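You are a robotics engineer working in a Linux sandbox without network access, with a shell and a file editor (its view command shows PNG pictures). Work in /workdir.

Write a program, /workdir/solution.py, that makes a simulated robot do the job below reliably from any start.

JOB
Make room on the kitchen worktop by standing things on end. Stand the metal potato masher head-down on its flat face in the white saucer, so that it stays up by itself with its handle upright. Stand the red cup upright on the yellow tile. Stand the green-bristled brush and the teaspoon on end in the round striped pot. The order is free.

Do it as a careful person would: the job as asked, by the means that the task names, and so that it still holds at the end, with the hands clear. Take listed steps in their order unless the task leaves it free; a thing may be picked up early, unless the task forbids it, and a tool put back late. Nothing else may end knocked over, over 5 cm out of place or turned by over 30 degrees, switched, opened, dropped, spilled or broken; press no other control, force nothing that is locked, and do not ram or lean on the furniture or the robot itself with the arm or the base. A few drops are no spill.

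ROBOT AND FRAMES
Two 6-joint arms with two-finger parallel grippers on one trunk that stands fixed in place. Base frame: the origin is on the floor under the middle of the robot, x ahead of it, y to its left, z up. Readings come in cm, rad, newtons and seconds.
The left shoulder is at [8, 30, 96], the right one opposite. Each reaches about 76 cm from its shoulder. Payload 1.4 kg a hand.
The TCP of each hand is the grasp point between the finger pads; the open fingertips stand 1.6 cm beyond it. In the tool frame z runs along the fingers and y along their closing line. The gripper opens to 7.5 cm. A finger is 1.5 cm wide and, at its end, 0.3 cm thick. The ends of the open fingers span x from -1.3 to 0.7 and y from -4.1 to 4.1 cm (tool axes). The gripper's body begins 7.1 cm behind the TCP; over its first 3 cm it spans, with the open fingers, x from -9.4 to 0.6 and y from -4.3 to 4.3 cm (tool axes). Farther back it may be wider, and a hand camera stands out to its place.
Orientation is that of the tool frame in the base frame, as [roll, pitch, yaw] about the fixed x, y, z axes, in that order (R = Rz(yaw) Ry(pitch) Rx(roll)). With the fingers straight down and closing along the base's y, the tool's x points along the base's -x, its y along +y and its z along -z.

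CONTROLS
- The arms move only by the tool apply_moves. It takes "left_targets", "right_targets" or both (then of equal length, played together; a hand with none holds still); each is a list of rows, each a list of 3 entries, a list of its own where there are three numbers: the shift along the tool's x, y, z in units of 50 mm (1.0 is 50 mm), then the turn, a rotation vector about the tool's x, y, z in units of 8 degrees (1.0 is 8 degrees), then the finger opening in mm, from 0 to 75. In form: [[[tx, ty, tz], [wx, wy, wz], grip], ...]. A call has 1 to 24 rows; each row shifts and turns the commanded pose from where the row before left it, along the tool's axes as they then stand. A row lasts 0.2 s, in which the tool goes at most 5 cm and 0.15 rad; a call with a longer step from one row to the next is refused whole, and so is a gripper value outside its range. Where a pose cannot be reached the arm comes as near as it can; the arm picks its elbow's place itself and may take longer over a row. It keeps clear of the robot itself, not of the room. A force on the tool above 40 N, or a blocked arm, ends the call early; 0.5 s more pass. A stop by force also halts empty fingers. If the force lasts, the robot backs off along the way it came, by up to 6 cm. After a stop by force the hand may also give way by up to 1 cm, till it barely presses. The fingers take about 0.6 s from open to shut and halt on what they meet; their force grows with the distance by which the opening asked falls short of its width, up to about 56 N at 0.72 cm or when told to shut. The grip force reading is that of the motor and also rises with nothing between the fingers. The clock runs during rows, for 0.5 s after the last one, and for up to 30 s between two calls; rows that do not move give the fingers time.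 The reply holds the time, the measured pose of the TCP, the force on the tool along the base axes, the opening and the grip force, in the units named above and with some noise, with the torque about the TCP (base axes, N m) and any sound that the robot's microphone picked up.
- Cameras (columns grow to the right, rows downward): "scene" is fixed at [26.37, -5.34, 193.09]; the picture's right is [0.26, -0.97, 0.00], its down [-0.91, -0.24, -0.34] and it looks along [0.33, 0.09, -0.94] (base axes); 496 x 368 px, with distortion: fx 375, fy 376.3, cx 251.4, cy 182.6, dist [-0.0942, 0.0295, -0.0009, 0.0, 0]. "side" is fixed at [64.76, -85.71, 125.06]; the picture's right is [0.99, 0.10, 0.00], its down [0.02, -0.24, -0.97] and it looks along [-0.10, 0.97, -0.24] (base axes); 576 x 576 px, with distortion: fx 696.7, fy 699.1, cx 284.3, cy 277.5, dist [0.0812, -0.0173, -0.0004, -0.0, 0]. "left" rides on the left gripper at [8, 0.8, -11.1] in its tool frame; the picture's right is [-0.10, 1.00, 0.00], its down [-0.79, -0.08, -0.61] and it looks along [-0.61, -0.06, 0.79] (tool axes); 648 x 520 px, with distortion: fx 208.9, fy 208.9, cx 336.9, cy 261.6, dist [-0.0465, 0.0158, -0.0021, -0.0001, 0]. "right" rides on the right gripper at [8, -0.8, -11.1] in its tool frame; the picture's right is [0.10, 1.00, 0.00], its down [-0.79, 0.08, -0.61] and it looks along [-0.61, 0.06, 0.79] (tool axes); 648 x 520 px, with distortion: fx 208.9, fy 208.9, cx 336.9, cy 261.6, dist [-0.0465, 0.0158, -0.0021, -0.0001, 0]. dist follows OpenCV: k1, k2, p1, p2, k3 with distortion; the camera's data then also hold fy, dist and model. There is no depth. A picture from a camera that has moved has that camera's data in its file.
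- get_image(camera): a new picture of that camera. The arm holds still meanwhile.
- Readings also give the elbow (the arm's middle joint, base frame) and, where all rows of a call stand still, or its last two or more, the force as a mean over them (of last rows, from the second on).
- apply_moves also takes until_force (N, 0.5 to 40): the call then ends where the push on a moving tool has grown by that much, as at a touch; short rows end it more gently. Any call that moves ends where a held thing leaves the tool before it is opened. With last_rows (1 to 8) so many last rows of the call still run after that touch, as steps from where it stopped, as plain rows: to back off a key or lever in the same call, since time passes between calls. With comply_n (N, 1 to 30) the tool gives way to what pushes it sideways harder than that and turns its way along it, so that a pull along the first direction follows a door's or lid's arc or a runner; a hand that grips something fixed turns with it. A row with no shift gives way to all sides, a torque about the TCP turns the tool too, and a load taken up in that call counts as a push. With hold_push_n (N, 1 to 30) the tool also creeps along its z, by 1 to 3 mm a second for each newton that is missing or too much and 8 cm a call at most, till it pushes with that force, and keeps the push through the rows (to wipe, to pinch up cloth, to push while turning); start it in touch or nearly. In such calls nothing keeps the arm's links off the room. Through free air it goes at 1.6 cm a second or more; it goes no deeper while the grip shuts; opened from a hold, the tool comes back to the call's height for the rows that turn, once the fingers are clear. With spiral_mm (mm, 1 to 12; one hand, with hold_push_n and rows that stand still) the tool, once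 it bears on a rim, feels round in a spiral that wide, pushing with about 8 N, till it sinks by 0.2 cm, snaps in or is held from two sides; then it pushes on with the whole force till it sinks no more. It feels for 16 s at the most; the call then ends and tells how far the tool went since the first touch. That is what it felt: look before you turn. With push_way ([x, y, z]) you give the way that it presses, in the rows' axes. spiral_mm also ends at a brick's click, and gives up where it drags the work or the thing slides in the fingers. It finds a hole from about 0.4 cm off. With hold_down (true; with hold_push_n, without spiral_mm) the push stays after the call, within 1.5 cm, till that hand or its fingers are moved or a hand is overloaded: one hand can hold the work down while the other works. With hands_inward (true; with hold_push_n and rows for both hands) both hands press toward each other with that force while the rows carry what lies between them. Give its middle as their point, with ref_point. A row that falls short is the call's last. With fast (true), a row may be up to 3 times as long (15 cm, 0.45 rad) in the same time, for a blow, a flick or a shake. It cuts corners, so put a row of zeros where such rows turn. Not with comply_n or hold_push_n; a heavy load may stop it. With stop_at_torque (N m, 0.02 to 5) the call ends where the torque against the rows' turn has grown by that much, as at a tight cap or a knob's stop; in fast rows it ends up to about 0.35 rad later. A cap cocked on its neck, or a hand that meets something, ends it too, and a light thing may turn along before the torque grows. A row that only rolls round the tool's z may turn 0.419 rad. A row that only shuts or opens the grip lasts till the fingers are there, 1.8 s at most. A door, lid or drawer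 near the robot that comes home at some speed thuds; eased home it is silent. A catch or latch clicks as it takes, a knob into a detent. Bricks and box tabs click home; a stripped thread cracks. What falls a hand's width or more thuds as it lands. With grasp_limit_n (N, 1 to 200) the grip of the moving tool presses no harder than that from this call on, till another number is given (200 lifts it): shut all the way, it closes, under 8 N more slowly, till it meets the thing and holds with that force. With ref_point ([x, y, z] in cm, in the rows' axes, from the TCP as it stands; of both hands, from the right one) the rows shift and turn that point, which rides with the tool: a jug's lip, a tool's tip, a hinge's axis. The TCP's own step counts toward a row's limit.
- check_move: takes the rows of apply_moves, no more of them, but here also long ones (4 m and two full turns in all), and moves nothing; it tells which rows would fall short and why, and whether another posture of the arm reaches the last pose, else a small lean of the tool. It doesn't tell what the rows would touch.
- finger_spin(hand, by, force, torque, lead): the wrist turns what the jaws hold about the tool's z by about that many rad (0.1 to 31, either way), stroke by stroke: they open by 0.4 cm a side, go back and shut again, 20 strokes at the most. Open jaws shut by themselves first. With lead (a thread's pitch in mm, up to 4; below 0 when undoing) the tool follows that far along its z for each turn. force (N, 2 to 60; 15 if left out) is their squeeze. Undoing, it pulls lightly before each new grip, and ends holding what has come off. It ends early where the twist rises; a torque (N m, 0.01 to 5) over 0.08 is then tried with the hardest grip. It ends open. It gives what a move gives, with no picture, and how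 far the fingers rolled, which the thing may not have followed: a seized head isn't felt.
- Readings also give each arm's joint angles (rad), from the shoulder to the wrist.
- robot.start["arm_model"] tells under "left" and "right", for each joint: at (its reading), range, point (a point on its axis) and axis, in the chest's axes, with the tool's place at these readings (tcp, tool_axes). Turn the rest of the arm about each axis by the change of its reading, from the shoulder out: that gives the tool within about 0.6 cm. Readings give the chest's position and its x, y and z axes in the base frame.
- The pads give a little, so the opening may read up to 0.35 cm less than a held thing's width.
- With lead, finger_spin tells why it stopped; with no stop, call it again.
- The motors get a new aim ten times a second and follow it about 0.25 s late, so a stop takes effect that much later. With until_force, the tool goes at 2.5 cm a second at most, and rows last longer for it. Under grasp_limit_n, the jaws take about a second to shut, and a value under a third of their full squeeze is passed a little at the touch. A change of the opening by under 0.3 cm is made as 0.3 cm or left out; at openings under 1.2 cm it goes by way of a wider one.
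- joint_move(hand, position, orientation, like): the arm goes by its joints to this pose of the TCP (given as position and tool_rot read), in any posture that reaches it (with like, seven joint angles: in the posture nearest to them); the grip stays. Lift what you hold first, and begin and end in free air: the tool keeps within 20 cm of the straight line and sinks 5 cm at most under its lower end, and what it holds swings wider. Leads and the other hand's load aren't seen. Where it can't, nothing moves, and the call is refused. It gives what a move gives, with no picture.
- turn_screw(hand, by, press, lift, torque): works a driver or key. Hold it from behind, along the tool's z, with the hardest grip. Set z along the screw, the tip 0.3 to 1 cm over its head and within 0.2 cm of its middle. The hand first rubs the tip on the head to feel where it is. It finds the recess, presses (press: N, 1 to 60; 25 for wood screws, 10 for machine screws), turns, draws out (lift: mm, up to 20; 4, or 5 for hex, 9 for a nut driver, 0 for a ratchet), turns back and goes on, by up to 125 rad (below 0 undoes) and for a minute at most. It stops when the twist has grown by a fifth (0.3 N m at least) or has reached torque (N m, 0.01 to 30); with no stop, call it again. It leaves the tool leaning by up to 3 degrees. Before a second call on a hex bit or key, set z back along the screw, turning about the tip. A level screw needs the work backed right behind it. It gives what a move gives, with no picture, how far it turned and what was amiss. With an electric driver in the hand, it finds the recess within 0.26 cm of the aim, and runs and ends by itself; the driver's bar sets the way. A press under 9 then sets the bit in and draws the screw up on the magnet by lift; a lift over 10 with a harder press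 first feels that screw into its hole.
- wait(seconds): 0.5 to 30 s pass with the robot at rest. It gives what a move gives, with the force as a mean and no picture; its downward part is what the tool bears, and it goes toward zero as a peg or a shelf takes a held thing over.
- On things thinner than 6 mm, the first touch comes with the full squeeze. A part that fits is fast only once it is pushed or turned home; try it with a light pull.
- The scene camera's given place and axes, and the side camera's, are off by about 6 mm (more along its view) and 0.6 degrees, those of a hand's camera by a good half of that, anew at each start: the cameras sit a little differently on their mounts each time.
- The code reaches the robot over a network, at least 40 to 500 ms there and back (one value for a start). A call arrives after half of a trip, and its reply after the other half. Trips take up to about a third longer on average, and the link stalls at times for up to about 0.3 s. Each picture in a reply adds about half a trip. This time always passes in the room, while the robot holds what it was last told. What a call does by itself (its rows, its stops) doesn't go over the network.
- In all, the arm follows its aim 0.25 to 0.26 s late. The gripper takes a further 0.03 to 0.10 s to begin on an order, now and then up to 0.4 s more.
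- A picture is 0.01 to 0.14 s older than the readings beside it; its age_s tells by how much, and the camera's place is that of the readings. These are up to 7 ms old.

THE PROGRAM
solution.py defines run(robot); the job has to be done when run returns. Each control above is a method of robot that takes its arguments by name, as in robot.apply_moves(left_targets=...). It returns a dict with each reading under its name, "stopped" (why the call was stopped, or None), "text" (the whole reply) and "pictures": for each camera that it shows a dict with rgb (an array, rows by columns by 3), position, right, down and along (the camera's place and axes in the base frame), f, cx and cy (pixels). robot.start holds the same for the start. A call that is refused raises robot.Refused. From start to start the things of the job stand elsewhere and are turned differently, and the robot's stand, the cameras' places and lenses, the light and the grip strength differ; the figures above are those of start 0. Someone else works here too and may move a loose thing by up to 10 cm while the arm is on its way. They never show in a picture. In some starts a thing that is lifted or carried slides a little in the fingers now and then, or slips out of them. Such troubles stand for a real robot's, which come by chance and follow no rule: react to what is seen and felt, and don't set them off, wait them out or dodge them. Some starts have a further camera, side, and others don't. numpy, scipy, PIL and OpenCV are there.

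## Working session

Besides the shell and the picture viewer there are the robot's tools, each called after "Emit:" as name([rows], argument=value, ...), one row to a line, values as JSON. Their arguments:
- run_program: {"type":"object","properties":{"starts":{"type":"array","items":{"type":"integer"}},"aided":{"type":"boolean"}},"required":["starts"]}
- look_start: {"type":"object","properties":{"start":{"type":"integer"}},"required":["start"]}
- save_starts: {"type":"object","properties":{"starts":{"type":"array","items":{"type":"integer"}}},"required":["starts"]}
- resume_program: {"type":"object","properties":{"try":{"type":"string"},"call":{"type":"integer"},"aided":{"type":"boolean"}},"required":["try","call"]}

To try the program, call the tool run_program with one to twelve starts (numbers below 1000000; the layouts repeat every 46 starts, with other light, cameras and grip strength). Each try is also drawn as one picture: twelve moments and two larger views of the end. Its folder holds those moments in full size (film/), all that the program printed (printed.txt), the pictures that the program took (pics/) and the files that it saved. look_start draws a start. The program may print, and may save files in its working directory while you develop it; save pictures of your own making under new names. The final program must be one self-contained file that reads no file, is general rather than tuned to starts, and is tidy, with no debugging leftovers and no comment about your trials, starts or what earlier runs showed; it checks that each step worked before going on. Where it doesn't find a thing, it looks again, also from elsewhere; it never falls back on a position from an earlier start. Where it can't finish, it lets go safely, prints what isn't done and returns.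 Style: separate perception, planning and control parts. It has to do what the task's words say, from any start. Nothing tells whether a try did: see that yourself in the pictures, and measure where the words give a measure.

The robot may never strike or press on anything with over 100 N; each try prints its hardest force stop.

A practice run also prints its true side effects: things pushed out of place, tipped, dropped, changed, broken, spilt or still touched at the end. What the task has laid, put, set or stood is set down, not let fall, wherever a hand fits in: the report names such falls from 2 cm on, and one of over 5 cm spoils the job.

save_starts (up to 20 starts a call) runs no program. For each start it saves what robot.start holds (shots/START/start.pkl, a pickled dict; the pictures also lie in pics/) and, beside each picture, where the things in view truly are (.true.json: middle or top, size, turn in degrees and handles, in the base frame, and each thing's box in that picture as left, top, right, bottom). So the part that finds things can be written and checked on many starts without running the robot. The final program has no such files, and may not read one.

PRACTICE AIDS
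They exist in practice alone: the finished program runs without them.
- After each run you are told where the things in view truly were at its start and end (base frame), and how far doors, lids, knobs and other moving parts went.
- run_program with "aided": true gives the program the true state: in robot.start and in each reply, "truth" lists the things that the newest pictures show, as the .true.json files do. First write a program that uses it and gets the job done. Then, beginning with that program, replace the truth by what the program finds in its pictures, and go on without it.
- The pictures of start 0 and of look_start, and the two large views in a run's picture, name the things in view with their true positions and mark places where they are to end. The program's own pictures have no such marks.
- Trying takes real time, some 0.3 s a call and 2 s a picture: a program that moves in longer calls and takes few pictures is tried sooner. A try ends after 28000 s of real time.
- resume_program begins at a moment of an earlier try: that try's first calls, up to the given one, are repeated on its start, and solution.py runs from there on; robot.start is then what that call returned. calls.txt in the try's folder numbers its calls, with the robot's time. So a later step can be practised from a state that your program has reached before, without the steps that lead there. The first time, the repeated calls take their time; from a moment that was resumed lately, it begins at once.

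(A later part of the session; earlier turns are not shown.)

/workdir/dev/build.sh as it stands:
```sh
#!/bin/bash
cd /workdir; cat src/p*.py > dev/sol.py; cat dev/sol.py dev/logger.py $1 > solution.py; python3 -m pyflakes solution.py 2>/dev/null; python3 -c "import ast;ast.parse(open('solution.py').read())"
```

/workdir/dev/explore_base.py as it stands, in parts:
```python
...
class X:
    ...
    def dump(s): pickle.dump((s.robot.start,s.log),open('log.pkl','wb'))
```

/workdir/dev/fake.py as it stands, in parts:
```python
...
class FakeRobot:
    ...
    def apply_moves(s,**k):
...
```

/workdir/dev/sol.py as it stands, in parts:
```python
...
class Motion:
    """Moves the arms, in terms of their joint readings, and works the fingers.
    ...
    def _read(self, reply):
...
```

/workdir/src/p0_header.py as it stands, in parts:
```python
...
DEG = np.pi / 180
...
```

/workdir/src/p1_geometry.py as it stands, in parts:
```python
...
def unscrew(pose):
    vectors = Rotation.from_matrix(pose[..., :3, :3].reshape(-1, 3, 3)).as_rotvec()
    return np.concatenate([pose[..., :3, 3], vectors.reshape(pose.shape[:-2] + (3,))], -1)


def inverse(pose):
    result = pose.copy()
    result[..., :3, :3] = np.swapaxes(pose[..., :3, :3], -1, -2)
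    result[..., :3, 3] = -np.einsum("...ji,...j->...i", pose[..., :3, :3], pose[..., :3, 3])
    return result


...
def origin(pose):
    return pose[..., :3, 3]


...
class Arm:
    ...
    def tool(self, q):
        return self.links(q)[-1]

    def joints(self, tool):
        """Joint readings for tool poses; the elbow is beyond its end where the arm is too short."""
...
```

```bash
cd /workdir/dev; export OMP_NUM_THREADS=1; for s in 0 1; do echo == $s; python3 lg.py 009_start$s/ sfgc 60 | cut -c1-200 | grep -v mosaic | tail -n +11; done
```

```text
== 0
77 PLAN masher left cost 1.6 berth tcp 0.0 0.0 20.0 z 0.91 -0.41 0.09
92 follow masher err 0.2 -0.2 0.0 y1 q 1.40 0.35
96 follow masher err 0.6 -0.0 0.0 y6 q 0.46 0.45
100 GRIPPED masher w0.45 err 0.2 -0.1 -0.1 y-23
115 pic16 right masher->74.4 12.8 112.4 y-4
115 follow saucer err 0.2 0.1 0.0 q 1.40 0.35
115 grasp masher err 0.6 0.1 -0.3 y0 q 1.46 0.20 d 0.1 0.1 0.3 -0 2 -1 | was 0.5 0.1 -0.2 y-0 | kept 0.6 0.1 -0.3 y0 | slid 0.6 0.1 0.1 y-0 sc 25.7 24.6 tilt 1/1
125 pic19 right masher->74.6 13.0 107.4 y-4
125 follow saucer err 0.2 0.2 0.0 q 0.85 0.27
125 follow teaspoon err 0.6 0.1 0.0 y-1 q 1.00 0.11
125 grasp masher err 0.4 0.1 -0.0 y1 q 1.08 0.30 d -0.3 0.0 -0.2 -1 -1 1 | was 0.5 0.0 -0.2 y0 | kept 0.4 0.1 -0.0 y1 | slid 0.4 0.1 -0.2 y-0 sc 28.5 28.0 tilt 2/3
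130 RELEASE masher at 75.5 12.9 91.5
135 pic21 left masher->75.3 12.8 105.0 y-5
135 follow saucer err 0.3 0.1 0.0 q 1.40 0.29
135 follow masher err 0.3 -0.0 -0.0 y-3 q 2.19 0.26
135 PLAN cup right cost 0.5 berth tcp -0.1 0.1 3.9 z 0.41 -0.71 -0.57
146 follow cup err 0.3 0.0 0.0 y2 q 1.38 0.29
150 follow cup err 0.7 0.3 0.0 y-5 q 0.57 0.16
150 follow brush err 0.6 -0.1 0.0 y-2 q 0.79 0.01
150 search brush err 0.4 -5.6 0.0 y-42 q 0.73 0.22
154 GRIPPED cup w6.33 err 0.3 0.1 -0.0 y1
162 pic27 right ee cup->71.0 -19.4 98.6 y64
162 follow tile err -0.4 0.4 0.0 y91 q 0.95 0.47
162 follow brush err 0.4 -6.2 0.0 y-43 q 1.00 0.00
162 search brush err 0.5 0.4 0.0 y-1 q 1.00 0.35
168 RELEASE cup at 71.8 -20.9 92.0
172 pic29 right ee cup->71.9 -19.2 95.2 y62
172 follow tile err -0.2 0.0 0.0 y89 q 0.74 0.49
172 follow cup err 0.4 -0.0 0.0 y3 q 0.89 0.21
172 PLAN teaspoon right cost 7.0 berth tcp 5.1 -0.0 1.4 z -0.50 0.07 -0.87
185 follow teaspoon err 0.4 0.0 0.0 y0 q 1.88 0.19
189 follow teaspoon err 0.3 -0.1 0.0 y-0 q 1.00 0.19
196 GRIPPED teaspoon w2.74 err 0.2 -0.7 0.4 y-8
215 pic35 left aspoon->48.2 -11.4 112.6 y112
215 follow pot err 0.4 0.1 0.0 q 0.90 0.19
215 search pot err 0.4 0.1 0.0 q 0.94 0.19
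215 grasp teaspoon err 0.3 0.4 0.1 y-52 q 1.57 0.14 d -0.2 0.1 0.2 1 -1 -1 | was 0.1 0.1 -0.0 y-63 | kept 0.3 0.4 0.1 y-52 | slid 0.4 0.4 -2.0 y-101 sc 6.7 7.0 tilt 6/85
223 pic38 left aspoon->48.6 -11.4 107.6 y111
223 follow pot err 0.5 -0.1 0.0 q 0.62 0.42
223 grasp teaspoon err 0.5 0.0 -0.1 y-7 q 0.88 0.23 d 0.5 -0.1 -0.0 3 -3 -2 | was 0.2 0.3 0.2 y-53 | kept 0.5 0.0 -0.1 y-7 | slid 0.6 0.0 -0.5 y-26 sc 8.0 5.2 tilt 4/85
230 RELEASE teaspoon at 49.1 -10.6 99.7
234 pic40 right aspoon->48.5 -10.4 98.3 y80
234 follow pot err 0.4 -0.0 0.0 q 1.36 0.28
234 PLAN brush left cost 4.5 berth tcp 2.0 0.1 1.7 z 0.17 -0.12 -0.98
243 follow brush err 0.5 0.1 0.0 y-1 q 1.52 0.36
247 follow brush err 0.4 -0.1 0.0 y0 q 0.92 0.43
253 GRIPPED brush w2.38 err 0.4 0.2 0.2 y0
268 pic46 right  brush->47.5 -11.7 115.5 y-38
268 follow pot err 0.2 0.0 0.0 q 0.93 0.26
268 grasp brush err 0.6 0.1 0.2 y-6 q 1.90 0.27 d 0.4 -0.1 -0.1 -0 1 0 | was 0.7 0.1 0.7 y-5 | kept 0.6 0.1 0.2 y-6 | slid 0.4 0.0 -0.5 y-9 sc 30.9 33.0 tilt 7/84
276 pic49 right  brush->47.6 -11.6 110.4 y-37
276 follow pot err 0.1 0.1 0.0 q 0.82 0.28
276 grasp brush err 0.3 0.1 0.1 y-7 q 0.98 0.32 d 0.1 -0.1 -0.1 -0 -0 -0 | was 0.4 0.1 0.2 y-8 | kept 0.3 0.1 0.1 y-7 | slid 0.3 0.1 0.1 y-8 sc 21.2 21.1 tilt 6/85
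280 RELEASE brush at 48.6 -12.0 102.5
284 pic51 left  brush->48.3 -13.3 100.9 y-45 aspoon->48.5 -11.7 97.9 y71
284 follow pot err 0.2 0.2 0.0 q 1.82 0.21
284 search pot err 0.2 0.2 0.0 q 1.82 0.21
== 1
83 PLAN masher left cost 1.6 berth tcp 0.0 0.0 15.5 z 0.85 -0.49 -0.17
96 follow masher err 0.0 -0.0 0.0 y-1 q 1.67 0.35
99 follow masher err 0.3 -0.2 0.0 y-0 q 0.44 0.55
103 GRIPPED masher w0.43 err 0.1 -0.2 0.0 y-29
118 pic16 right masher->74.5 27.6 111.8 y-4
118 follow saucer err 0.1 -0.3 0.0 q 2.00 0.32
118 grasp masher err 0.3 0.2 -0.3 y-0 q 2.06 0.25 d 0.2 -0.1 0.3 0 1 0 | was 0.1 0.3 -0.1 y-0 | kept 0.3 0.2 -0.3 y-0 | slid 0.3 0.2 -0.3 y-1 sc 42.8 42.1 tilt 1/1
124 pic19 right masher->74.8 27.7 106.7 y-4
124 follow saucer err 0.1 -0.1 0.0 q 1.00 0.32
124 grasp masher err 0.3 0.1 -0.1 y0 q 1.19 0.26 d -0.1 -0.0 -0.0 -0 -0 0 | was 0.3 0.1 -0.3 y0 | kept 0.3 0.1 -0.1 y0 | slid 0.4 0.2 -0.3 y1 sc 26.6 26.2 tilt 0/1
130 RELEASE masher at 75.2 27.8 91.4
134 pic21 left masher->74.9 27.5 105.0 y-4
134 follow saucer err -0.0 -0.1 0.0 q 1.96 0.32
134 follow masher err 0.3 0.2 -0.0 y-1 q 2.62 0.29
134 PLAN cup left cost 5.0 berth tcp 0.1 -0.1 5.2 z -0.61 0.61 -0.50
149 follow cup err 0.2 -0.1 0.0 y0 q 1.50 0.31
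154 follow cup err 0.3 -0.2 0.0 y2 q 0.78 0.25
158 GRIPPED cup w6.44 err 0.2 0.0 0.0 y1
172 pic27 left ee cup->70.5 5.3 98.1 y-156
172 follow tile err -0.1 0.1 0.0 y90 q 1.48 0.35
177 RELEASE cup at 73.5 5.9 92.4
181 pic29 left ee cup->71.9 5.0 95.2 y-161
181 follow tile err -0.1 0.3 0.0 y89 q 1.50 0.31
181 follow cup err 0.1 0.2 0.0 y2 q 1.46 0.26
181 PLAN teaspoon left cost 6.9 berth tcp -4.4 0.1 1.6 z -0.19 -0.09 -0.98
192 pic32 left aspoon->44.0 28.0 91.7 y82
192 pic33 scene aspoon->44.0 30.2 91.7 y83
192 follow teaspoon err 1.0 -8.6 0.0 y-1 q 1.00 0.05
192 search teaspoon err -0.4 -2.1 0.0 y178 q 0.68 0.15
192 SETBACK ('the teaspoon is not where it was',)
199 PLAN teaspoon left cost 3.9 berth tcp -5.5 -0.0 1.6 z -0.00 0.00 -1.00
204 follow teaspoon err -0.1 -2.4 0.0 y177 q 1.95 0.17
208 follow teaspoon err -0.3 -2.6 0.0 y178 q 0.88 0.18
214 GRIPPED teaspoon w0.97 err -0.3 -2.5 0.3 y178
236 pic38 right aspoon->48.9 3.5 115.2 y103
236 follow pot err 0.2 0.0 0.0 q 0.38 0.17
236 search pot err -11.5 4.2 0.0 q 0.00 0.00
236 grasp teaspoon err 0.5 0.8 -2.1 y90 q 1.73 0.13 d -0.7 0.2 -0.0 0 -1 -0 | was 0.4 0.6 -2.8 y90 | kept 0.5 0.8 -2.1 y90 | slid 0.0 1.2 -5.5 y-52 sc 6.4 8.7 tilt 5/97
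243 pic41 right aspoon->48.8 3.3 108.4 y97
243 grasp teaspoon err -0.0 0.9 -2.1 y98 q 0.80 0.17 d 0.1 0.2 -0.3 -0 1 1 | was 0.4 0.8 -2.0 y103 | kept -0.0 0.9 -2.1 y98 | slid -0.7 0.9 -4.4 y-93 sc 4.7 6.7 tilt 7/97
249 RELEASE teaspoon at 49.7 4.4 98.5
253 pic43 left aspoon->47.7 3.5 97.5 y140
253 follow pot err 0.1 0.1 0.0 q 1.05 0.21
253 search pot err 0.1 0.1 0.0 q 1.05 0.21
253 PLAN brush left cost 3.4 berth tcp 3.4 -0.2 1.8 z 0.17 0.12 -0.98
272 follow brush err 0.1 -0.2 0.0 y0 q 0.88 0.37
277 follow brush err -0.0 -0.4 0.0 y1 q 0.85 0.35
284 GRIPPED brush w2.96 err -0.4 -0.2 0.2 y-0
301 pic49 right  brush->47.4 3.8 114.8 y-36
301 grasp brush err 0.4 0.1 0.1 y8 q 1.79 0.21 d -0.1 0.3 -0.1 -1 -1 0 | was 0.4 -0.2 -0.0 y8 | kept 0.4 0.1 0.1 y8 | slid 0.6 0.2 0.5 y-10 sc 26.2 28.8 tilt 6/84
310 pic52 right  brush->47.6 3.4 109.8 y-32
310 grasp brush err 0.5 0.1 0.3 y-7 q 1.15 0.26 d -0.3 0.1 0.1 1 -1 1 | was 0.3 0.0 0.0 y6 | kept 0.5 0.1 0.3 y-7 | slid 0.5 -0.0 0.3 y3 sc 20.3 19.2 tilt 5/85
317 RELEASE brush at 48.4 3.1 102.0
321 pic54 left  brush->49.2 2.2 101.4 y-28 aspoon->48.0 4.4 97.6 y138
321 follow pot err 0.2 -0.1 0.0 q 0.74 0.15
321 search pot err 5.9 -3.4 0.0 q 0.82 0.01
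332 follow pot err 0.1 0.2 0.0 q 0.80 0.08
332 search pot err 0.1 0.2 0.0 q 0.80 0.08
```

```bash
cd /workdir/dev; export OMP_NUM_THREADS=1; for s in 4 11; do echo == $s; python3 lg.py 009_start$s/ sfgc 60 | cut -c1-190 | grep -v mosaic | tail -n +11 | uniq -f1; done
```

```text
== 4
84 PLAN masher left cost 1.5 berth tcp 0.0 0.0 20.0 z -0.91 0.41 0.09
97 follow masher err 0.6 -0.1 0.0 y-177 q 1.44 0.35
97 follow cup err 0.6 0.2 0.0 y-2 q 0.85 0.11
102 follow masher err 0.7 0.2 0.0 y-178 q 0.49 0.43
110 GRIPPED masher w0.43 err 0.6 0.2 -0.3 y155
126 pic16 right masher->74.1 17.8 111.4 y-4
126 follow saucer err -0.1 0.1 0.0 q 0.90 0.39
126 grasp masher err 0.3 0.4 -0.0 y179 q 1.28 0.26 d 0.4 0.1 -0.2 1 2 -1 | was 0.7 0.3 0.4 y180 | kept 0.3 0.4 -0.0 y179 | slid 0.0 0.3 -0.5 y-180 sc 25.0 25.3 tilt 2/1
134 pic19 right masher->74.9 18.0 105.8 y-3
134 follow saucer err -0.0 0.2 0.0 q 0.90 0.32
134 grasp masher err -0.1 0.1 0.3 y177 q 1.09 0.31 d 0.4 0.1 -0.5 2 -2 -1 | was 0.2 0.0 0.7 y179 | kept -0.1 0.1 0.3 y177 | slid -0.1 0.1 -0.0 y179 sc 26.2 27.1 tilt 1/2
140 RELEASE masher at 75.4 18.0 91.8
145 pic21 left masher->75.6 18.0 105.0 y-1
145 follow saucer err -0.0 0.1 0.0 q 0.90 0.32
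145 follow masher err -0.1 0.1 -0.0 y180 q 2.03 0.31
145 PLAN cup right cost 0.4 berth tcp -0.1 -0.1 3.9 z 0.54 0.54 -0.64
158 pic24 right ee cup->48.0 -20.6 94.0 y-66
158 follow cup err 5.6 -8.2 0.0 y1 q 0.57 0.02
158 search cup err -0.2 -0.4 0.0 y-15 q 1.12 0.35
158 SETBACK ('the cup is not where it was',)
163 follow cup err 0.5 -0.2 0.0 y-0 q 0.84 0.18
163 PLAN cup right cost 0.7 berth tcp 0.1 -0.1 4.6 z -0.54 0.54 -0.64
168 follow cup err 0.1 0.2 0.0 y0 q 1.64 0.26
173 follow cup err 0.2 0.3 0.0 y5 q 0.79 0.30
180 GRIPPED cup w6.37 err 0.2 0.3 0.1 y0
188 pic30 right ee cup->67.5 -19.3 98.3 y-123
188 follow tile err 0.1 0.1 0.0 y180 q 1.45 0.46
195 RELEASE cup at 68.6 -17.8 92.1
199 pic32 right ee cup->67.4 -19.3 95.2 y-123
199 follow tile err 0.0 -0.2 0.0 y179 q 1.29 0.39
199 follow cup err 0.1 -0.1 0.0 y-2 q 0.80 0.45
199 PLAN teaspoon left cost 2.7 berth tcp -6.0 0.0 1.5 z 0.34 -0.00 -0.94
208 follow teaspoon err 0.1 0.1 0.0 y-1 q 1.65 0.20
214 follow teaspoon err 0.3 -0.1 0.0 y-1 q 1.00 0.20
220 GRIPPED teaspoon w0.8 err 0.2 -0.0 0.5 y-1
240 pic38 right aspoon->49.3 -6.8 112.4 y-6
240 follow pot err -0.1 -0.1 0.0 q 0.72 0.23
240 grasp teaspoon err 0.2 0.3 0.2 y-12 q 1.85 0.18 d -0.2 0.1 0.2 0 -4 -1 | was -0.5 0.4 -0.1 y112 | kept 0.2 0.3 0.2 y-12 | slid 0.7 0.0 -1.1 y-3 sc 11.3 6.8 tilt 4/98
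249 pic41 right aspoon->48.5 -6.8 106.5 y-2
249 follow pot err 0.3 0.3 0.0 q 0.69 0.27
249 grasp teaspoon err 0.2 0.4 0.5 y-24 q 0.85 0.28 d -0.1 -0.1 -0.2 -2 -1 -1 | was 0.3 0.4 0.2 y-72 | kept 0.2 0.4 0.5 y-24 | slid -0.1 0.3 -1.6 y-63 sc 10.1 11.0 tilt 1/95
257 RELEASE teaspoon at 49.5 -6.5 98.8
262 pic43 left aspoon->49.8 -6.5 98.3 y-161
262 follow pot err 0.3 0.1 0.0 q 1.53 0.23
262 PLAN brush left cost 6.3 berth tcp 3.5 -0.4 2.0 z 0.09 0.24 -0.97
278 follow brush err -0.0 -0.1 0.0 y0 q 0.92 0.41
283 follow brush err -0.0 -0.1 0.0 y0 q 0.88 0.40
290 GRIPPED brush w0.0 err 0.1 -0.1 0.6 y1
295 SETBACK ('the fingers did not close on the brush',)
300 pic49 scene  brush->55.5 12.9 91.6 y-106
300 PLAN brush left cost 6.2 berth tcp 3.5 -0.4 2.0 z 0.09 0.24 -0.97
309 follow brush err 0.2 0.9 0.0 y0 q 0.92 0.26
309 SETBACK ('the brush is not where it was',)
314 PLAN brush left cost 7.2 berth tcp 2.4 -0.3 1.8 z -0.14 0.26 -0.96
325 follow brush err -0.1 0.0 0.0 y-0 q 1.00 0.35
329 follow brush err 0.1 0.5 0.0 y1 q 0.87 0.30
337 GRIPPED brush w0.64 err 1.3 0.1 1.8 y-7
339 SETBACK ('the left arm was stopped: stopped in row 5 (left hand): the held thing left the tool; the commanded pose is now the measured one',)
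343 pic56 left  brush->56.4 12.3 91.6 y-115
343 search brush err -0.0 -0.0 0.0 y-0 q 0.85 0.40
350 PLAN brush left cost 7.2 berth tcp 2.3 -0.3 1.8 z -0.05 0.25 -0.97
360 follow brush err -0.2 -0.3 0.0 y-0 q 1.00 0.40
364 follow brush err -0.1 -0.3 0.0 y-0 q 0.81 0.40
371 GRIPPED brush w0.0 err 1.0 -1.0 0.7 y-8
376 SETBACK ('the fingers did not close on the brush',)
381 pic61 scene  brush->58.5 11.3 91.6 y-116
381 follow brush err -1.7 0.7 0.0 y2 q 1.00 0.07
381 search brush err -0.1 0.1 0.0 y1 q 1.00 0.34
381 PLAN brush left cost 8.8 berth tcp 2.3 -0.4 1.8 z -0.10 0.28 -0.96
391 follow brush err 0.0 0.1 0.0 y0 q 1.00 0.38
397 follow brush err -0.0 -0.1 0.0 y0 q 0.90 0.39
404 GRIPPED brush w2.27 err 0.5 -0.4 0.2 y-16
413 SETBACK ('the left arm was stopped: stopped in row 23 (left hand): the held thing left the tool; the commanded pose is now the measured one',)
417 pic65 left  brush->41.8 -12.1 91.5 y-24 aspoon->47.1 -6.7 97.9 y21
417 search brush err 13.3 4.4 0.1 y-57 q 0.00 0.00
427 search brush err 0.4 0.4 0.1 y-4 q 1.21 0.26
433 PLAN brush right cost 3.2 berth tcp -3.6 0.0 1.4 z 0.57 -0.00 -0.82
443 follow brush err 0.4 0.4 0.1 y-4 q 1.56 0.25
447 follow brush err 0.3 0.1 0.1 y-2 q 0.87 0.32
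454 GRIPPED brush w1.58 err 0.3 0.3 0.4 y-4
473 pic71 left  brush->48.3 -7.6 115.9 y40
473 follow pot err 0.0 0.1 0.0 q 1.25 0.11
473 search pot err 0.0 0.1 0.0 q 1.23 0.11
473 grasp brush err 0.2 0.1 -0.3 y-19 q 1.98 0.23 d 0.1 0.0 0.2 0 0 -0 | was 0.1 0.0 -0.1 y11 | kept 0.2 0.1 -0.3 y-19 | slid 0.2 0.1 -0.3 y59 sc 31.9 32.5 tilt 1/89
481 pic74 left  brush->48.2 -7.6 110.2 y38
481 follow pot err 0.1 0.1 0.0 q 0.68 0.33
481 grasp brush err 0.1 0.1 -0.2 y-28 q 0.88 0.28 d -0.0 0.1 0.0 0 -0 -1 | was 0.1 0.0 -0.3 y-27 | kept 0.1 0.1 -0.2 y-28 | slid 0.0 0.1 -0.2 y-42 sc 13.7 13.9 tilt 1/89
489 RELEASE brush at 48.5 -7.0 101.8
494 pic76 right  brush->48.2 -7.5 101.8 y166 aspoon->46.0 -6.8 98.0 y104
494 follow pot err 0.1 0.1 0.0 q 1.60 0.21
494 search pot err 0.1 0.1 0.0 q 1.60 0.21
== 11
86 PLAN masher left cost 1.6 berth tcp 0.0 0.0 20.0 z 0.91 -0.41 0.09
99 follow masher err 0.0 0.1 0.0 y-1 q 1.37 0.32
102 follow masher err 0.9 0.2 0.0 y-1 q 0.46 0.37
106 GRIPPED masher w0.45 err 0.1 0.2 -0.1 y-24
123 pic16 right masher->74.9 22.3 111.8 y-4
123 follow saucer err 0.0 -0.2 0.0 q 1.50 0.35
123 grasp masher err 0.4 0.3 -0.4 y-1 q 1.46 0.37 d 0.3 -0.0 0.3 1 -0 -0 | was 0.1 0.4 -0.1 y-0 | kept 0.4 0.3 -0.4 y-1 | slid 0.4 0.3 -0.5 y-2 sc 43.1 43.9 tilt 1/1
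131 pic19 right masher->74.8 22.7 106.9 y-3
131 follow saucer err 0.0 -0.1 0.0 q 0.85 0.33
131 grasp masher err 0.4 0.4 -0.5 y1 q 1.09 0.42 d 0.2 0.1 0.1 -2 1 0 | was 0.3 0.3 -0.3 y-1 | kept 0.4 0.4 -0.5 y1 | slid 0.4 0.5 -0.6 y1 sc 35.2 35.4 tilt 1/1
136 RELEASE masher at 75.2 22.9 91.8
141 pic21 left masher->74.9 22.6 105.0 y-6
141 follow saucer err 0.2 -0.1 0.0 q 1.54 0.35
141 follow masher err 0.2 0.1 -0.0 y-2 q 2.42 0.32
141 PLAN cup right cost 0.4 berth tcp 0.1 -0.1 3.9 z -0.71 0.41 -0.57
151 follow cup err 0.3 -0.2 0.0 y-0 q 1.15 0.35
156 follow cup err 0.4 -0.2 0.0 y2 q 0.78 0.34
160 GRIPPED cup w6.26 err 0.4 -0.3 0.0 y1
165 pic27 right ee cup->65.9 -13.4 98.7 y-140
165 follow tile err 0.0 0.1 0.0 y180 q 1.38 0.42
171 RELEASE cup at 68.1 -12.0 92.2
176 pic29 right ee cup->66.4 -13.2 95.2 y-139
176 follow tile err -0.2 -0.0 0.0 y180 q 1.31 0.32
176 follow cup err 0.1 -0.2 0.0 y-3 q 1.11 0.15
176 search cup err 0.1 -0.2 0.0 y-3 q 0.78 0.13
176 PLAN teaspoon left cost 13.5 berth tcp 5.1 -0.0 1.4 z -0.50 0.00 -0.87
189 follow teaspoon err 0.5 -0.4 0.0 y-0 q 1.73 0.22
192 follow teaspoon err 0.5 -0.3 0.0 y0 q 1.00 0.19
198 GRIPPED teaspoon w2.66 err 0.5 -0.6 0.5 y-0
217 pic35 right aspoon->46.7 -2.6 112.2 y-162
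217 follow pot err 0.4 0.0 0.0 q 0.55 0.11
217 search pot err -6.5 -4.7 0.0 q 0.00 0.00
217 grasp teaspoon err -0.0 -0.4 0.8 y-17 q 2.00 0.15 d -0.3 0.0 -0.7 -7 3 0 | was 0.4 0.2 0.6 y5 | kept 0.3 0.0 -0.0 y11 | slid -0.0 -0.4 0.8 y-17 sc 4.1 8.6 tilt 9/97
226 SETBACK ('the left hand does not get to where it should',)
226 SETBACK ("the teaspoon can't be set down as it sits in the hand",)
232 RELEASE teaspoon at 49.0 -3.8 101.0
236 PLAN brush left cost 5.3 berth tcp 2.0 0.1 1.7 z 0.19 -0.09 -0.98
253 pic38 left ed pot->48.3 -1.1 96.9 y-95 aspoon->48.4 -1.4 97.7 y123
253 follow pot err 0.2 0.1 0.0 q 0.83 0.11
253 follow brush err 0.6 -0.1 0.0 y-1 q 1.54 0.36
258 follow brush err 0.7 0.2 0.0 y0 q 0.88 0.40
264 GRIPPED brush w2.38 err 0.7 -0.2 0.1 y8
279 pic41 right  brush->47.6 -1.4 115.4 y-71
279 follow pot err 0.3 -0.0 0.0 q 0.42 0.08
279 search pot err -0.8 -0.4 0.0 q 0.39 0.10
279 follow teaspoon err -0.8 -2.9 -5.8 y55 q 0.57 -0.01
279 search teaspoon err -4.3 -0.7 -6.0 y-145 q 0.00 0.00
279 grasp brush err 0.5 0.2 0.3 y11 q 1.58 0.18 d 0.3 0.3 -0.2 1 0 3 | was 0.4 -0.2 0.6 y35 | kept 0.5 0.2 0.3 y11 | slid 0.4 0.0 0.5 y6 sc 20.2 24.7 tilt 7/84
279 SETBACK ('the pot is not where it was',)
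286 search pot err 0.1 -0.0 0.0 q 0.98 0.23
297 pic45 right  brush->47.7 -1.0 116.0 y-46
297 follow pot err 0.2 0.0 0.0 q 0.62 0.22
297 grasp brush err 0.4 0.1 0.3 y7 q 1.63 0.27 d -0.1 -0.2 0.0 1 1 1 | was 0.4 0.2 0.2 y16 | kept 0.4 0.1 0.3 y7 | slid 0.3 0.1 0.3 y13 sc 30.6 31.3 tilt 7/84
305 pic48 right  brush->48.1 -1.2 110.7 y-32
305 follow pot err 0.1 -0.0 0.0 q 0.31 0.50
305 grasp brush err 0.3 0.1 0.1 y14 q 1.10 0.30 d 0.1 0.1 -0.0 -0 0 -1 | was 0.3 0.1 0.2 y7 | kept 0.3 0.1 0.1 y14 | slid 0.4 0.1 1.1 y8 sc 21.9 19.5 tilt 6/85
313 RELEASE brush at 48.7 -1.1 101.8
318 pic50 left  brush->50.1 -1.3 101.3 y-17 aspoon->47.4 -1.8 97.8 y121
318 follow pot err 0.1 -0.0 0.0 q 1.49 0.22
```

```bash
cd /workdir/dev; export OMP_NUM_THREADS=1; python3 lg.py 009_start4/ mc 272 415 | cut -c1-190; python3 lg.py 009_start11/ mc 196 240 | cut -c1-150
```

```text
272 #145 r 29.7 -47.2 113.2 lag -0.2 0.3 -0.1 0.4 0.3 -0.2 g75/7.5 F2 -0 3 
274 #146 l 42.0 -4.6 115.6 lag -0.1 -0.1 0.2 -0.2 0.0 0.1 g75/7.47 F-3 5 -4 
278 #147 l 52.2 11.2 100.2 lag 0.1 0.2 -0.4 0.3 -0.4 0.4 g75/7.47 F-6 2 -2 
281 #150 l 53.0 10.6 95.0 lag -0.0 0.2 0.6 -0.4 -0.3 0.4 g54/5.37 F4 -2 1 
283 #151 l 52.9 10.7 95.5 lag -0.0 0.1 -0.1 0.3 -0.2 0.2 g54/5.37 F-7 2 -2 
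285 #153 l 53.5 10.2 93.4 lag -0.2 -0.1 -0.8 0.6 -0.1 0.0 g54/5.37 F2 -1 4 
286 #154 l 53.4 10.2 93.4 lag -0.2 -0.2 -1.2 1.0 -0.2 -0.1 g54/5.37 F5 -2 7 
287 #155 l 53.4 10.2 93.4 lag -0.3 -0.2 -1.5 1.6 -0.6 -0.2 g54/5.37 F5 -2 8 
290 #156 l 53.5 10.0 93.6 lag -0.3 -0.1 -1.7 2.1 -0.6 -0.2 g0/0.0 F-3 2 4 
290 GRIPPED brush w0.0 err 0.1 -0.1 0.6 y1
292 #157 l 54.7 9.5 93.5 lag -1.6 0.5 -1.6 4.7 -0.8 -0.8 g54/5.41 F4 -1 6 
295 #158 l 51.8 10.9 97.8 lag 0.0 0.2 0.8 -0.9 -0.4 0.2 g54/5.43 F-4 1 -4 
295 SETBACK ('the fingers did not close on the brush',)
300 #159 l 29.3 47.6 113.9 lag -0.2 0.0 0.3 -0.0 -0.3 -0.4 g75/7.5 F3 -0 3 
300 pic49 scene  brush->55.5 12.9 91.6 y-106
300 PLAN brush left cost 6.2 berth tcp 3.5 -0.4 2.0 z 0.09 0.24 -0.97
309 #161 l 51.9 11.6 99.6 lag 0.1 -0.3 -0.2 0.4 -0.2 0.5 g75/7.5 F4 -2 2 
309 SETBACK ('the brush is not where it was',)
314 #164 l 29.7 47.5 114.4 lag -0.1 0.3 0.3 -0.0 -0.2 -0.4 g75/7.5 F2 0 3 
314 PLAN brush left cost 7.2 berth tcp 2.4 -0.3 1.8 z -0.14 0.26 -0.96
325 #166 l 52.8 11.6 99.3 lag 0.1 -0.1 -0.3 0.2 0.2 0.8 g75/7.5 F-6 4 -2 
328 #169 l 54.1 11.3 95.4 lag 0.0 0.2 0.1 -0.1 0.2 0.4 g43/4.3 F4 -3 2 
329 #170 l 53.9 11.4 95.1 lag 0.0 0.3 -0.1 0.4 0.3 0.1 g43/4.3 F1 -2 1 
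332 #172 l 54.4 11.1 93.3 lag 0.1 0.0 -1.1 0.8 0.2 0.3 g43/4.3 F-2 1 3 
333 #173 l 54.4 11.0 93.3 lag 0.1 -0.1 -1.6 0.8 -0.2 0.2 g43/4.3 F-6 4 2 
335 #174 l 54.4 11.0 93.3 lag 0.1 -0.3 -2.1 0.9 -0.8 0.2 g43/4.31 F-2 -1 6 
337 #175 l 55.4 10.9 94.6 lag -0.9 -0.2 -3.4 4.2 -1.9 1.1 g0/0.64 F-3 1 7 
337 GRIPPED brush w0.64 err 1.3 0.1 1.8 y-7
339 #176 l 55.3 10.5 95.6 lag -0.5 0.1 -1.1 2.2 -0.5 0.6 g0/0.0 F0 -0 2 stopped in row 5 (left hand): the held thing left the tool; the commanded pose is now the measured one
339 SETBACK ('the left arm was stopped: stopped in row 5 (left hand): the held thing left the tool; the commanded pose is now the measured one',)
341 #177 l 55.2 10.5 95.5 lag 0.0 0.0 0.0 -0.1 0.0 -0.0 g30/3.0 F-4 2 -2 
343 #178 l 55.0 9.4 99.9 lag -0.1 -0.2 0.6 -0.7 0.2 -0.1 g30/3.0 F2 -2 1 
343 pic56 left  brush->56.4 12.3 91.6 y-115
348 #180 l 33.6 46.9 114.2 lag -0.0 0.0 0.0 -0.1 -0.5 -0.4 g75/7.46 F1 0 1 
350 #181 l 29.4 47.6 114.1 lag 0.0 -0.0 -0.2 0.2 -0.3 -0.6 g75/7.46 F2 1 2 
350 PLAN brush left cost 7.2 berth tcp 2.3 -0.3 1.8 z -0.05 0.25 -0.97
360 #183 l 53.3 10.8 99.4 lag 0.0 -0.2 -0.5 0.5 0.2 0.6 g75/7.46 F-9 5 -3 
363 #186 l 54.6 10.4 95.4 lag -0.1 -0.0 -0.6 0.8 0.2 0.5 g43/4.26 F-7 4 -1 
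364 #187 l 54.2 10.4 94.8 lag 0.1 0.1 -0.4 0.3 0.0 0.1 g43/4.26 F2 -2 2 
366 #189 l 54.8 10.3 93.3 lag 0.3 -0.3 -0.9 -0.2 -0.1 0.2 g43/4.27 F6 -4 5 
368 #190 l 54.8 10.3 93.3 lag 0.4 -0.6 -1.3 -0.3 -0.5 0.4 g43/4.27 F5 -4 7 
369 #191 l 54.8 10.1 93.2 lag 0.7 -0.8 -1.4 -1.0 -0.7 0.3 g43/4.27 F-7 3 2 
371 #192 l 55.8 9.6 93.5 lag -0.3 -0.2 -1.7 1.8 -0.9 0.5 g0/0.0 F-1 0 3 
371 GRIPPED brush w0.0 err 1.0 -1.0 0.7 y-8
374 #193 l 56.2 9.2 93.3 lag -0.7 0.2 -1.5 2.8 -0.7 0.2 g43/4.29 F-5 2 1 
376 #194 l 53.8 10.2 97.6 lag -0.1 -0.2 0.8 -1.0 -0.2 -0.3 g43/4.3 F1 1 -2 
376 SETBACK ('the fingers did not close on the brush',)
381 #195 l 29.4 47.4 114.4 lag 0.0 0.0 -0.1 0.2 -0.3 -0.7 g75/7.5 F2 1 2 
381 pic61 scene  brush->58.5 11.3 91.6 y-116
381 PLAN brush left cost 8.8 berth tcp 2.3 -0.4 1.8 z -0.10 0.28 -0.96
391 #197 l 55.5 9.8 99.0 lag -0.4 -0.2 -0.2 0.1 -0.1 0.5 g75/7.5 F5 -2 0 
395 #200 l 56.3 9.3 96.4 lag 0.3 -0.2 1.2 -1.9 0.5 -0.1 g43/4.3 F1 -0 -2 
397 #201 l 56.5 9.4 96.0 lag 0.2 0.1 -0.3 0.0 0.2 -0.2 g43/4.3 F-11 5 -4 
399 #203 l 57.2 9.2 93.3 lag 0.1 0.2 -1.0 1.0 -0.1 -0.3 g43/4.3 F-13 7 -1 
400 #204 l 57.2 9.3 93.3 lag -0.0 0.3 -1.2 1.6 -0.3 -0.2 g43/4.3 F-7 2 1 
402 #205 l 57.2 9.3 93.3 lag -0.2 0.3 -1.8 1.9 -0.5 -0.1 g43/4.3 F-7 4 2 
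404 #206 l 57.2 9.3 93.1 lag -0.2 0.3 -1.6 1.5 -0.7 -0.2 g0/2.27 F2 -2 5 
404 GRIPPED brush w2.27 err 0.5 -0.4 0.2 y-16
406 #207 l 57.1 9.4 95.1 lag 0.1 0.1 -0.5 -0.1 -0.2 -0.4 g0/2.27 F1 -1 1 
407 #208 l 57.2 9.3 95.8 lag 0.1 0.1 0.6 -1.2 0.4 -0.3 g0/2.27 F1 -1 -0 
413 #209 l 42.1 -1.2 126.4 lag 0.4 -0.1 -1.6 0.9 0.8 -3.7 g0/0.0 F-2 2 0 stopped in row 23 (left hand): the held thing left the tool; the commanded pose is now the measured one
413 SETBACK ('the left arm was stopped: stopped in row 23 (left hand): the held thing left the tool; the commanded pose is now the measured one',)
415 #210 l 42.1 -1.1 126.3 lag -0.0 -0.0 0.1 -0.0 -0.2 0.3 g30/3.0 F-0 1 1 
196 #103 l 41.4 16.5 92.8 lag 0.2 -0.3 -1.4 -0.2 0.6 0.6 g49/4.9 F-0 3 12 
198 #104 l 41.8 16.0 92.8 lag -0.2 0.1 -1.4 -0.1 2.0 0.3 g0/2.66 F-2 1 4 
198 GRIPPED teaspoon w2.66 err 0.5 -0.6 0.5 y-0
200 #105 l 41.6 16.2 94.4 lag 0.2 -0.1 0.9 -0.5 -0.8 0.8 g0/2.66 F-0 0 -2 
202 #106 l 41.7 16.1 95.8 lag 0.2 -0.3 0.9 -0.2 -1.1 0.4 g0/2.66 F-3 1 -4 
207 #107 l 51.0 11.3 111.7 lag -0.2 -0.4 0.2 -0.2 0.5 0.9 g0/2.66 F-3 5 -4 
209 #108 l 49.0 3.4 117.9 lag -0.0 -0.2 0.3 -0.1 0.5 0.8 g0/2.66 F1 -0 -0 
211 #109 l 45.6 -3.0 117.3 lag -0.3 -0.2 0.5 0.1 0.5 0.3 g0/2.66 F2 -6 3 
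217 #110 r 55.4 -17.6 117.6 lag 0.1 0.3 0.0 -0.6 -0.2 -0.5 g75/7.46 F-2 -0 1 
217 pic35 right aspoon->46.7 -2.6 112.2 y-162
224 #114 l 46.5 -3.3 114.8 lag 0.1 -0.2 -0.3 -0.1 -0.4 -0.2 g0/2.66 F-2 5 -2 
226 #115 l 46.8 -3.3 113.7 lag -0.1 -0.1 0.8 -0.8 0.0 -1.6 g0/2.66 F4 -9 3 
226 SETBACK ('the left hand does not get to where it should',)
226 SETBACK ("the teaspoon can't be set down as it sits in the hand",)
226 SETBACK ("the teaspoon can't be set down as it sits in the hand",)
226 SETBACK ("the teaspoon can't be set down as it sits in the hand",)
226 SETBACK ("the teaspoon can't be set down as it sits in the hand",)
226 SETBACK ("the teaspoon can't be set down as it sits in the hand",)
226 SETBACK ("the teaspoon can't be set down as it sits in the hand",)
226 SETBACK ("the teaspoon can't be set down as it sits in the hand",)
226 SETBACK ("the teaspoon can't be set down as it sits in the hand",)
226 SETBACK ("the teaspoon can't be set down as it sits in the hand",)
232 #116 l 46.7 -3.8 104.8 lag 0.2 -0.0 -5.0 0.8 -7.9 4.0 g0/2.66 F0 -6 8 
232 RELEASE teaspoon at 49.0 -3.8 101.0
234 #117 l 46.6 -4.1 104.6 lag 0.3 0.3 -4.7 1.4 -7.2 3.5 g47/4.65 F-1 -1 7 
236 #118 l 41.7 -5.6 104.0 lag -0.2 -0.3 -0.6 0.3 -0.8 0.4 g47/4.69 F-1 8 -2 
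236 PLAN brush left cost 5.3 berth tcp 2.0 0.1 1.7 z 0.19 -0.09 -0.98
```

View /workdir/runs/009_start4/film.png

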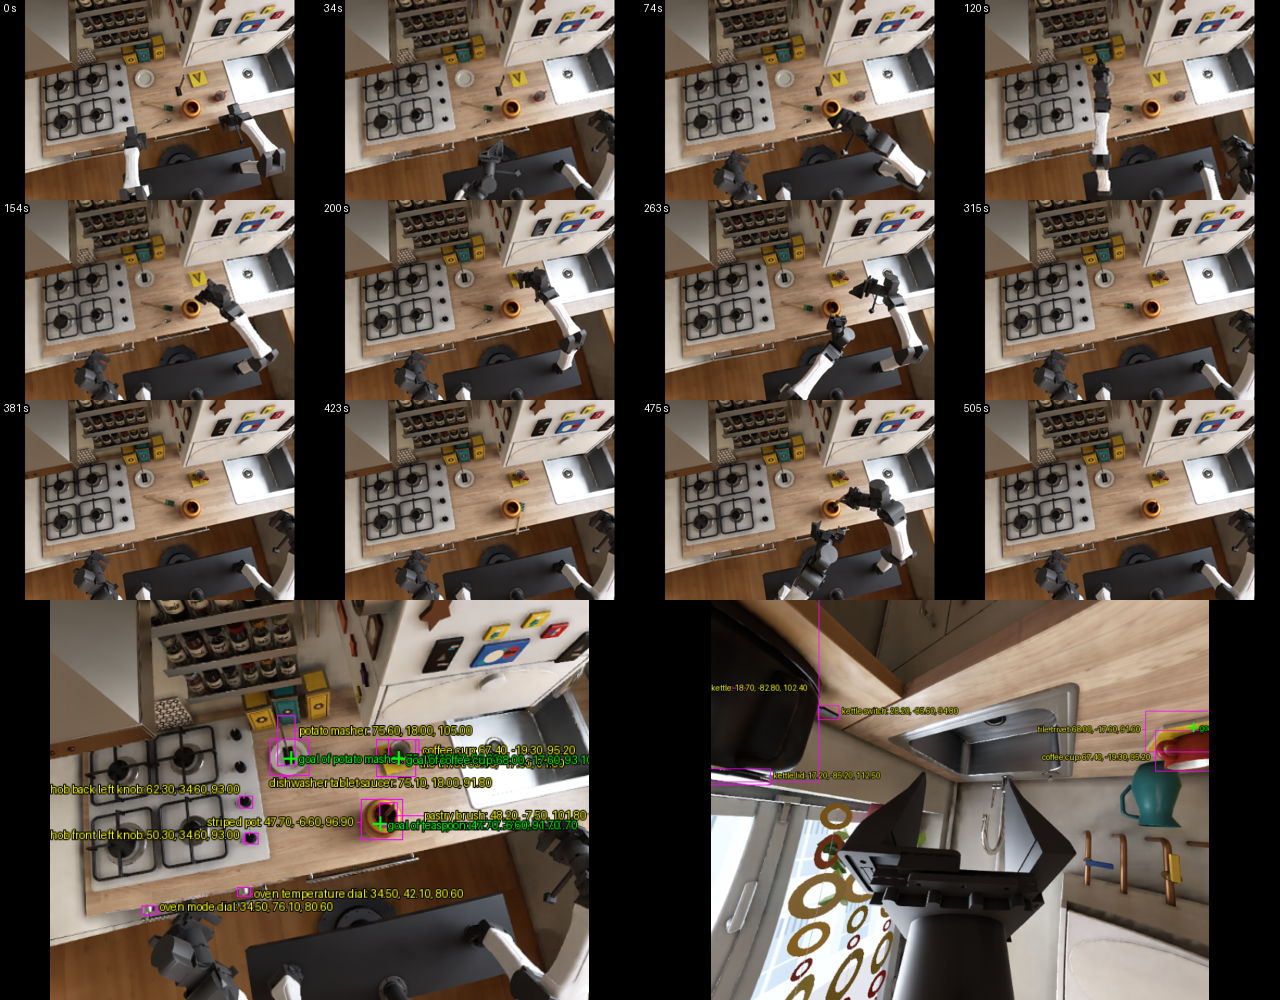

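```bash
cd /workdir/dev; cat > x1.py <<'E'

def run(robot):
    M=Motion(robot); h='right'; A=M.arms[h]; M.opening[h]=0
    L=[]
    def show(tag,r,aim):
        P=M._read(r)[h]; q=np.array(r[h+'_joint angles'])[[0,1,3,4,5,6]]-[0,0,0,0,np.pi/2,0]
        L.append((tag,r['time'],aim,P,q))
    def raw(qs):
        poses=A.tool(qs); steps=unscrew(inverse(np.concatenate([[M.aim[h]],poses[:-1]]))@poses)
        rows=[[(s[:3]/5).tolist(),(s[3:]/(8*DEG)).tolist(),0.] for s in steps]
        r=robot.apply_moves(right_targets=rows); M.aim[h]=poses[-1]
        if r['stopped']: print(r['stopped'])
        return r
    def go(tag,q,n,waits):
        q0=A.joints(M.aim[h]); s=np.linspace(0,1,n+1)[1:,None]; s=(1-np.cos(np.pi*s))/2
        show(tag,raw(q0+s*(q-q0)),M.aim[h])
        for _ in range(waits): show('wait',robot.wait(seconds=.5),M.aim[h])
    for el in (1.1,.8,.6,.45,.33):
        sh=np.linspace(0,1.3,400); Q=np.c_[0*sh+.3,sh,0*sh+el,2.26-sh-el,0*sh,0*sh]; q=Q[np.abs(origin(A.tool(Q))[:,2]-103.5).argmin()]
        go(f'to {el}',q+[0,-.06,0,0,0,0],10,3)
        go('down',q,5,4)
        go('up',q+[0,-.04,0,0,0,0],5,4)
        go('down slow',q,12,3)
    _pk.dump(L,open('x1.pkl','wb'))
E
bash build.sh dev/x1.py
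```

```text
(no output)
```

Emit:
resume_program(try="009_start6", call=95, aided=true)

```text
start 6: the program ran to its end; ended at 311 s after 90 calls; force stops 0; side effects: masher tipped; cup is still touched; picture: runs/010_start6/film.png
truly, at the start (base frame, cm): potato masher middle [62.0, 2.2, 104.5], turned 0.0 degrees; dishwasher tablet saucer middle [75.0, 23.0, 91.8], turned -90.0 degrees; coffee cup middle [58.3, -22.7, 94.0], turned -71.0 degrees; tile trivet middle [66.6, -9.5, 91.6], turned -93.0 degrees; pastry brush middle [57.5, 17.3, 91.6], turned 62.0 degrees; striped pot middle [47.8, -1.6, 96.9], turned -90.0 degrees; teaspoon middle [41.2, 15.5, 91.7], turned 33.0 degrees; dishwasher start button middle [38.0, -20.1, 77.1], slid to -0.0 (shut 0.0, open 0.2); oven temperature dial middle [34.5, 47.1, 80.6], turned to 0.0 degrees (shut 0.0, open 260.0); dishwasher power button middle [38.0, 13.9, 77.1], slid to -0.0 (shut 0.0, open 0.2); hob front left knob middle [50.3, 39.6, 93.0], turned to 0.0 degrees (shut 0.0, open 160.0); dishwasher program dial middle [37.1, 7.9, 77.7], turned to 0.0 degrees (shut 0.0, open 240.0); hob back left knob middle [62.3, 39.6, 93.0], turned to 0.0 degrees (shut 0.0, open 160.0); hob back right knob middle [74.3, 39.6, 93.0], turned to 0.0 degrees (shut 0.0, open 160.0)
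truly, at the end (base frame, cm): potato masher middle [75.2, 7.3, 92.2], turned 0.0 degrees; dishwasher tablet saucer middle [75.2, 23.1, 91.8], turned -92.0 degrees; coffee cup middle [66.3, -12.9, 105.9], turned -39.0 degrees; tile trivet middle [66.6, -9.5, 91.6], turned -93.0 degrees; pastry brush middle [57.5, 17.3, 91.6], turned 62.0 degrees; striped pot middle [47.8, -1.6, 96.9], turned -90.0 degrees; teaspoon middle [41.2, 15.5, 91.7], turned 33.0 degrees; gas cock middle [83.0, -10.0, 121.0], turned to 0.0 degrees (shut 90.0, open 0.0); jug middle [87.5, -13.1, 100.5], turned -70.0 degrees; boiler filling valve middle [83.0, -25.5, 123.5], turned to 90.0 degrees (shut 90.0, open 0.0); hob front left knob middle [50.3, 39.6, 93.0], turned to 0.0 degrees (shut 0.0, open 160.0); oven temperature dial middle [34.5, 47.1, 80.6], turned to 0.0 degrees (shut 0.0, open 260.0); boiler flap middle [61.4, -15.0, 140.3], turned to -0.0 degrees (shut 0.0, open 100.0); magnet middle [68.0, 5.3, 136.0], turned 90.0 degrees; lid middle [91.0, 10.6, 108.6], turned -86.0 degrees; storage tin middle [91.0, 10.6, 99.7], turned -86.0 degrees
truly, parts that move: dishwasher start button slides from 0 (shut) to 2 (open) mm: -0 at the start, -0 to -0 on the way, -0 at the end; oven temperature dial turns from 0 (shut) to 260 (open) degrees: 0 at the start, 0 to 0 on the way, 0 at the end; dishwasher power button slides from 0 (shut) to 2 (open) mm: -0 at the start, -0 to -0 on the way, -0 at the end; hob front left knob turns from 0 (shut) to 160 (open) degrees: 0 at the start, 0 to 0 on the way, 0 at the end; dishwasher program dial turns from 0 (shut) to 240 (open) degrees: 0 at the start, 0 to 0 on the way, 0 at the end; hob back left knob turns from 0 (shut) to 160 (open) degrees: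 0 at the start, 0 to 0 on the way, 0 at the end; hob back right knob turns from 0 (shut) to 160 (open) degrees: 0 at the start, 0 to 0 on the way, 0 at the end; kettle switch turns from 0 (shut) to 14 (open) degrees: 0 at the start, 0 to 0 on the way, 0 at the end
```

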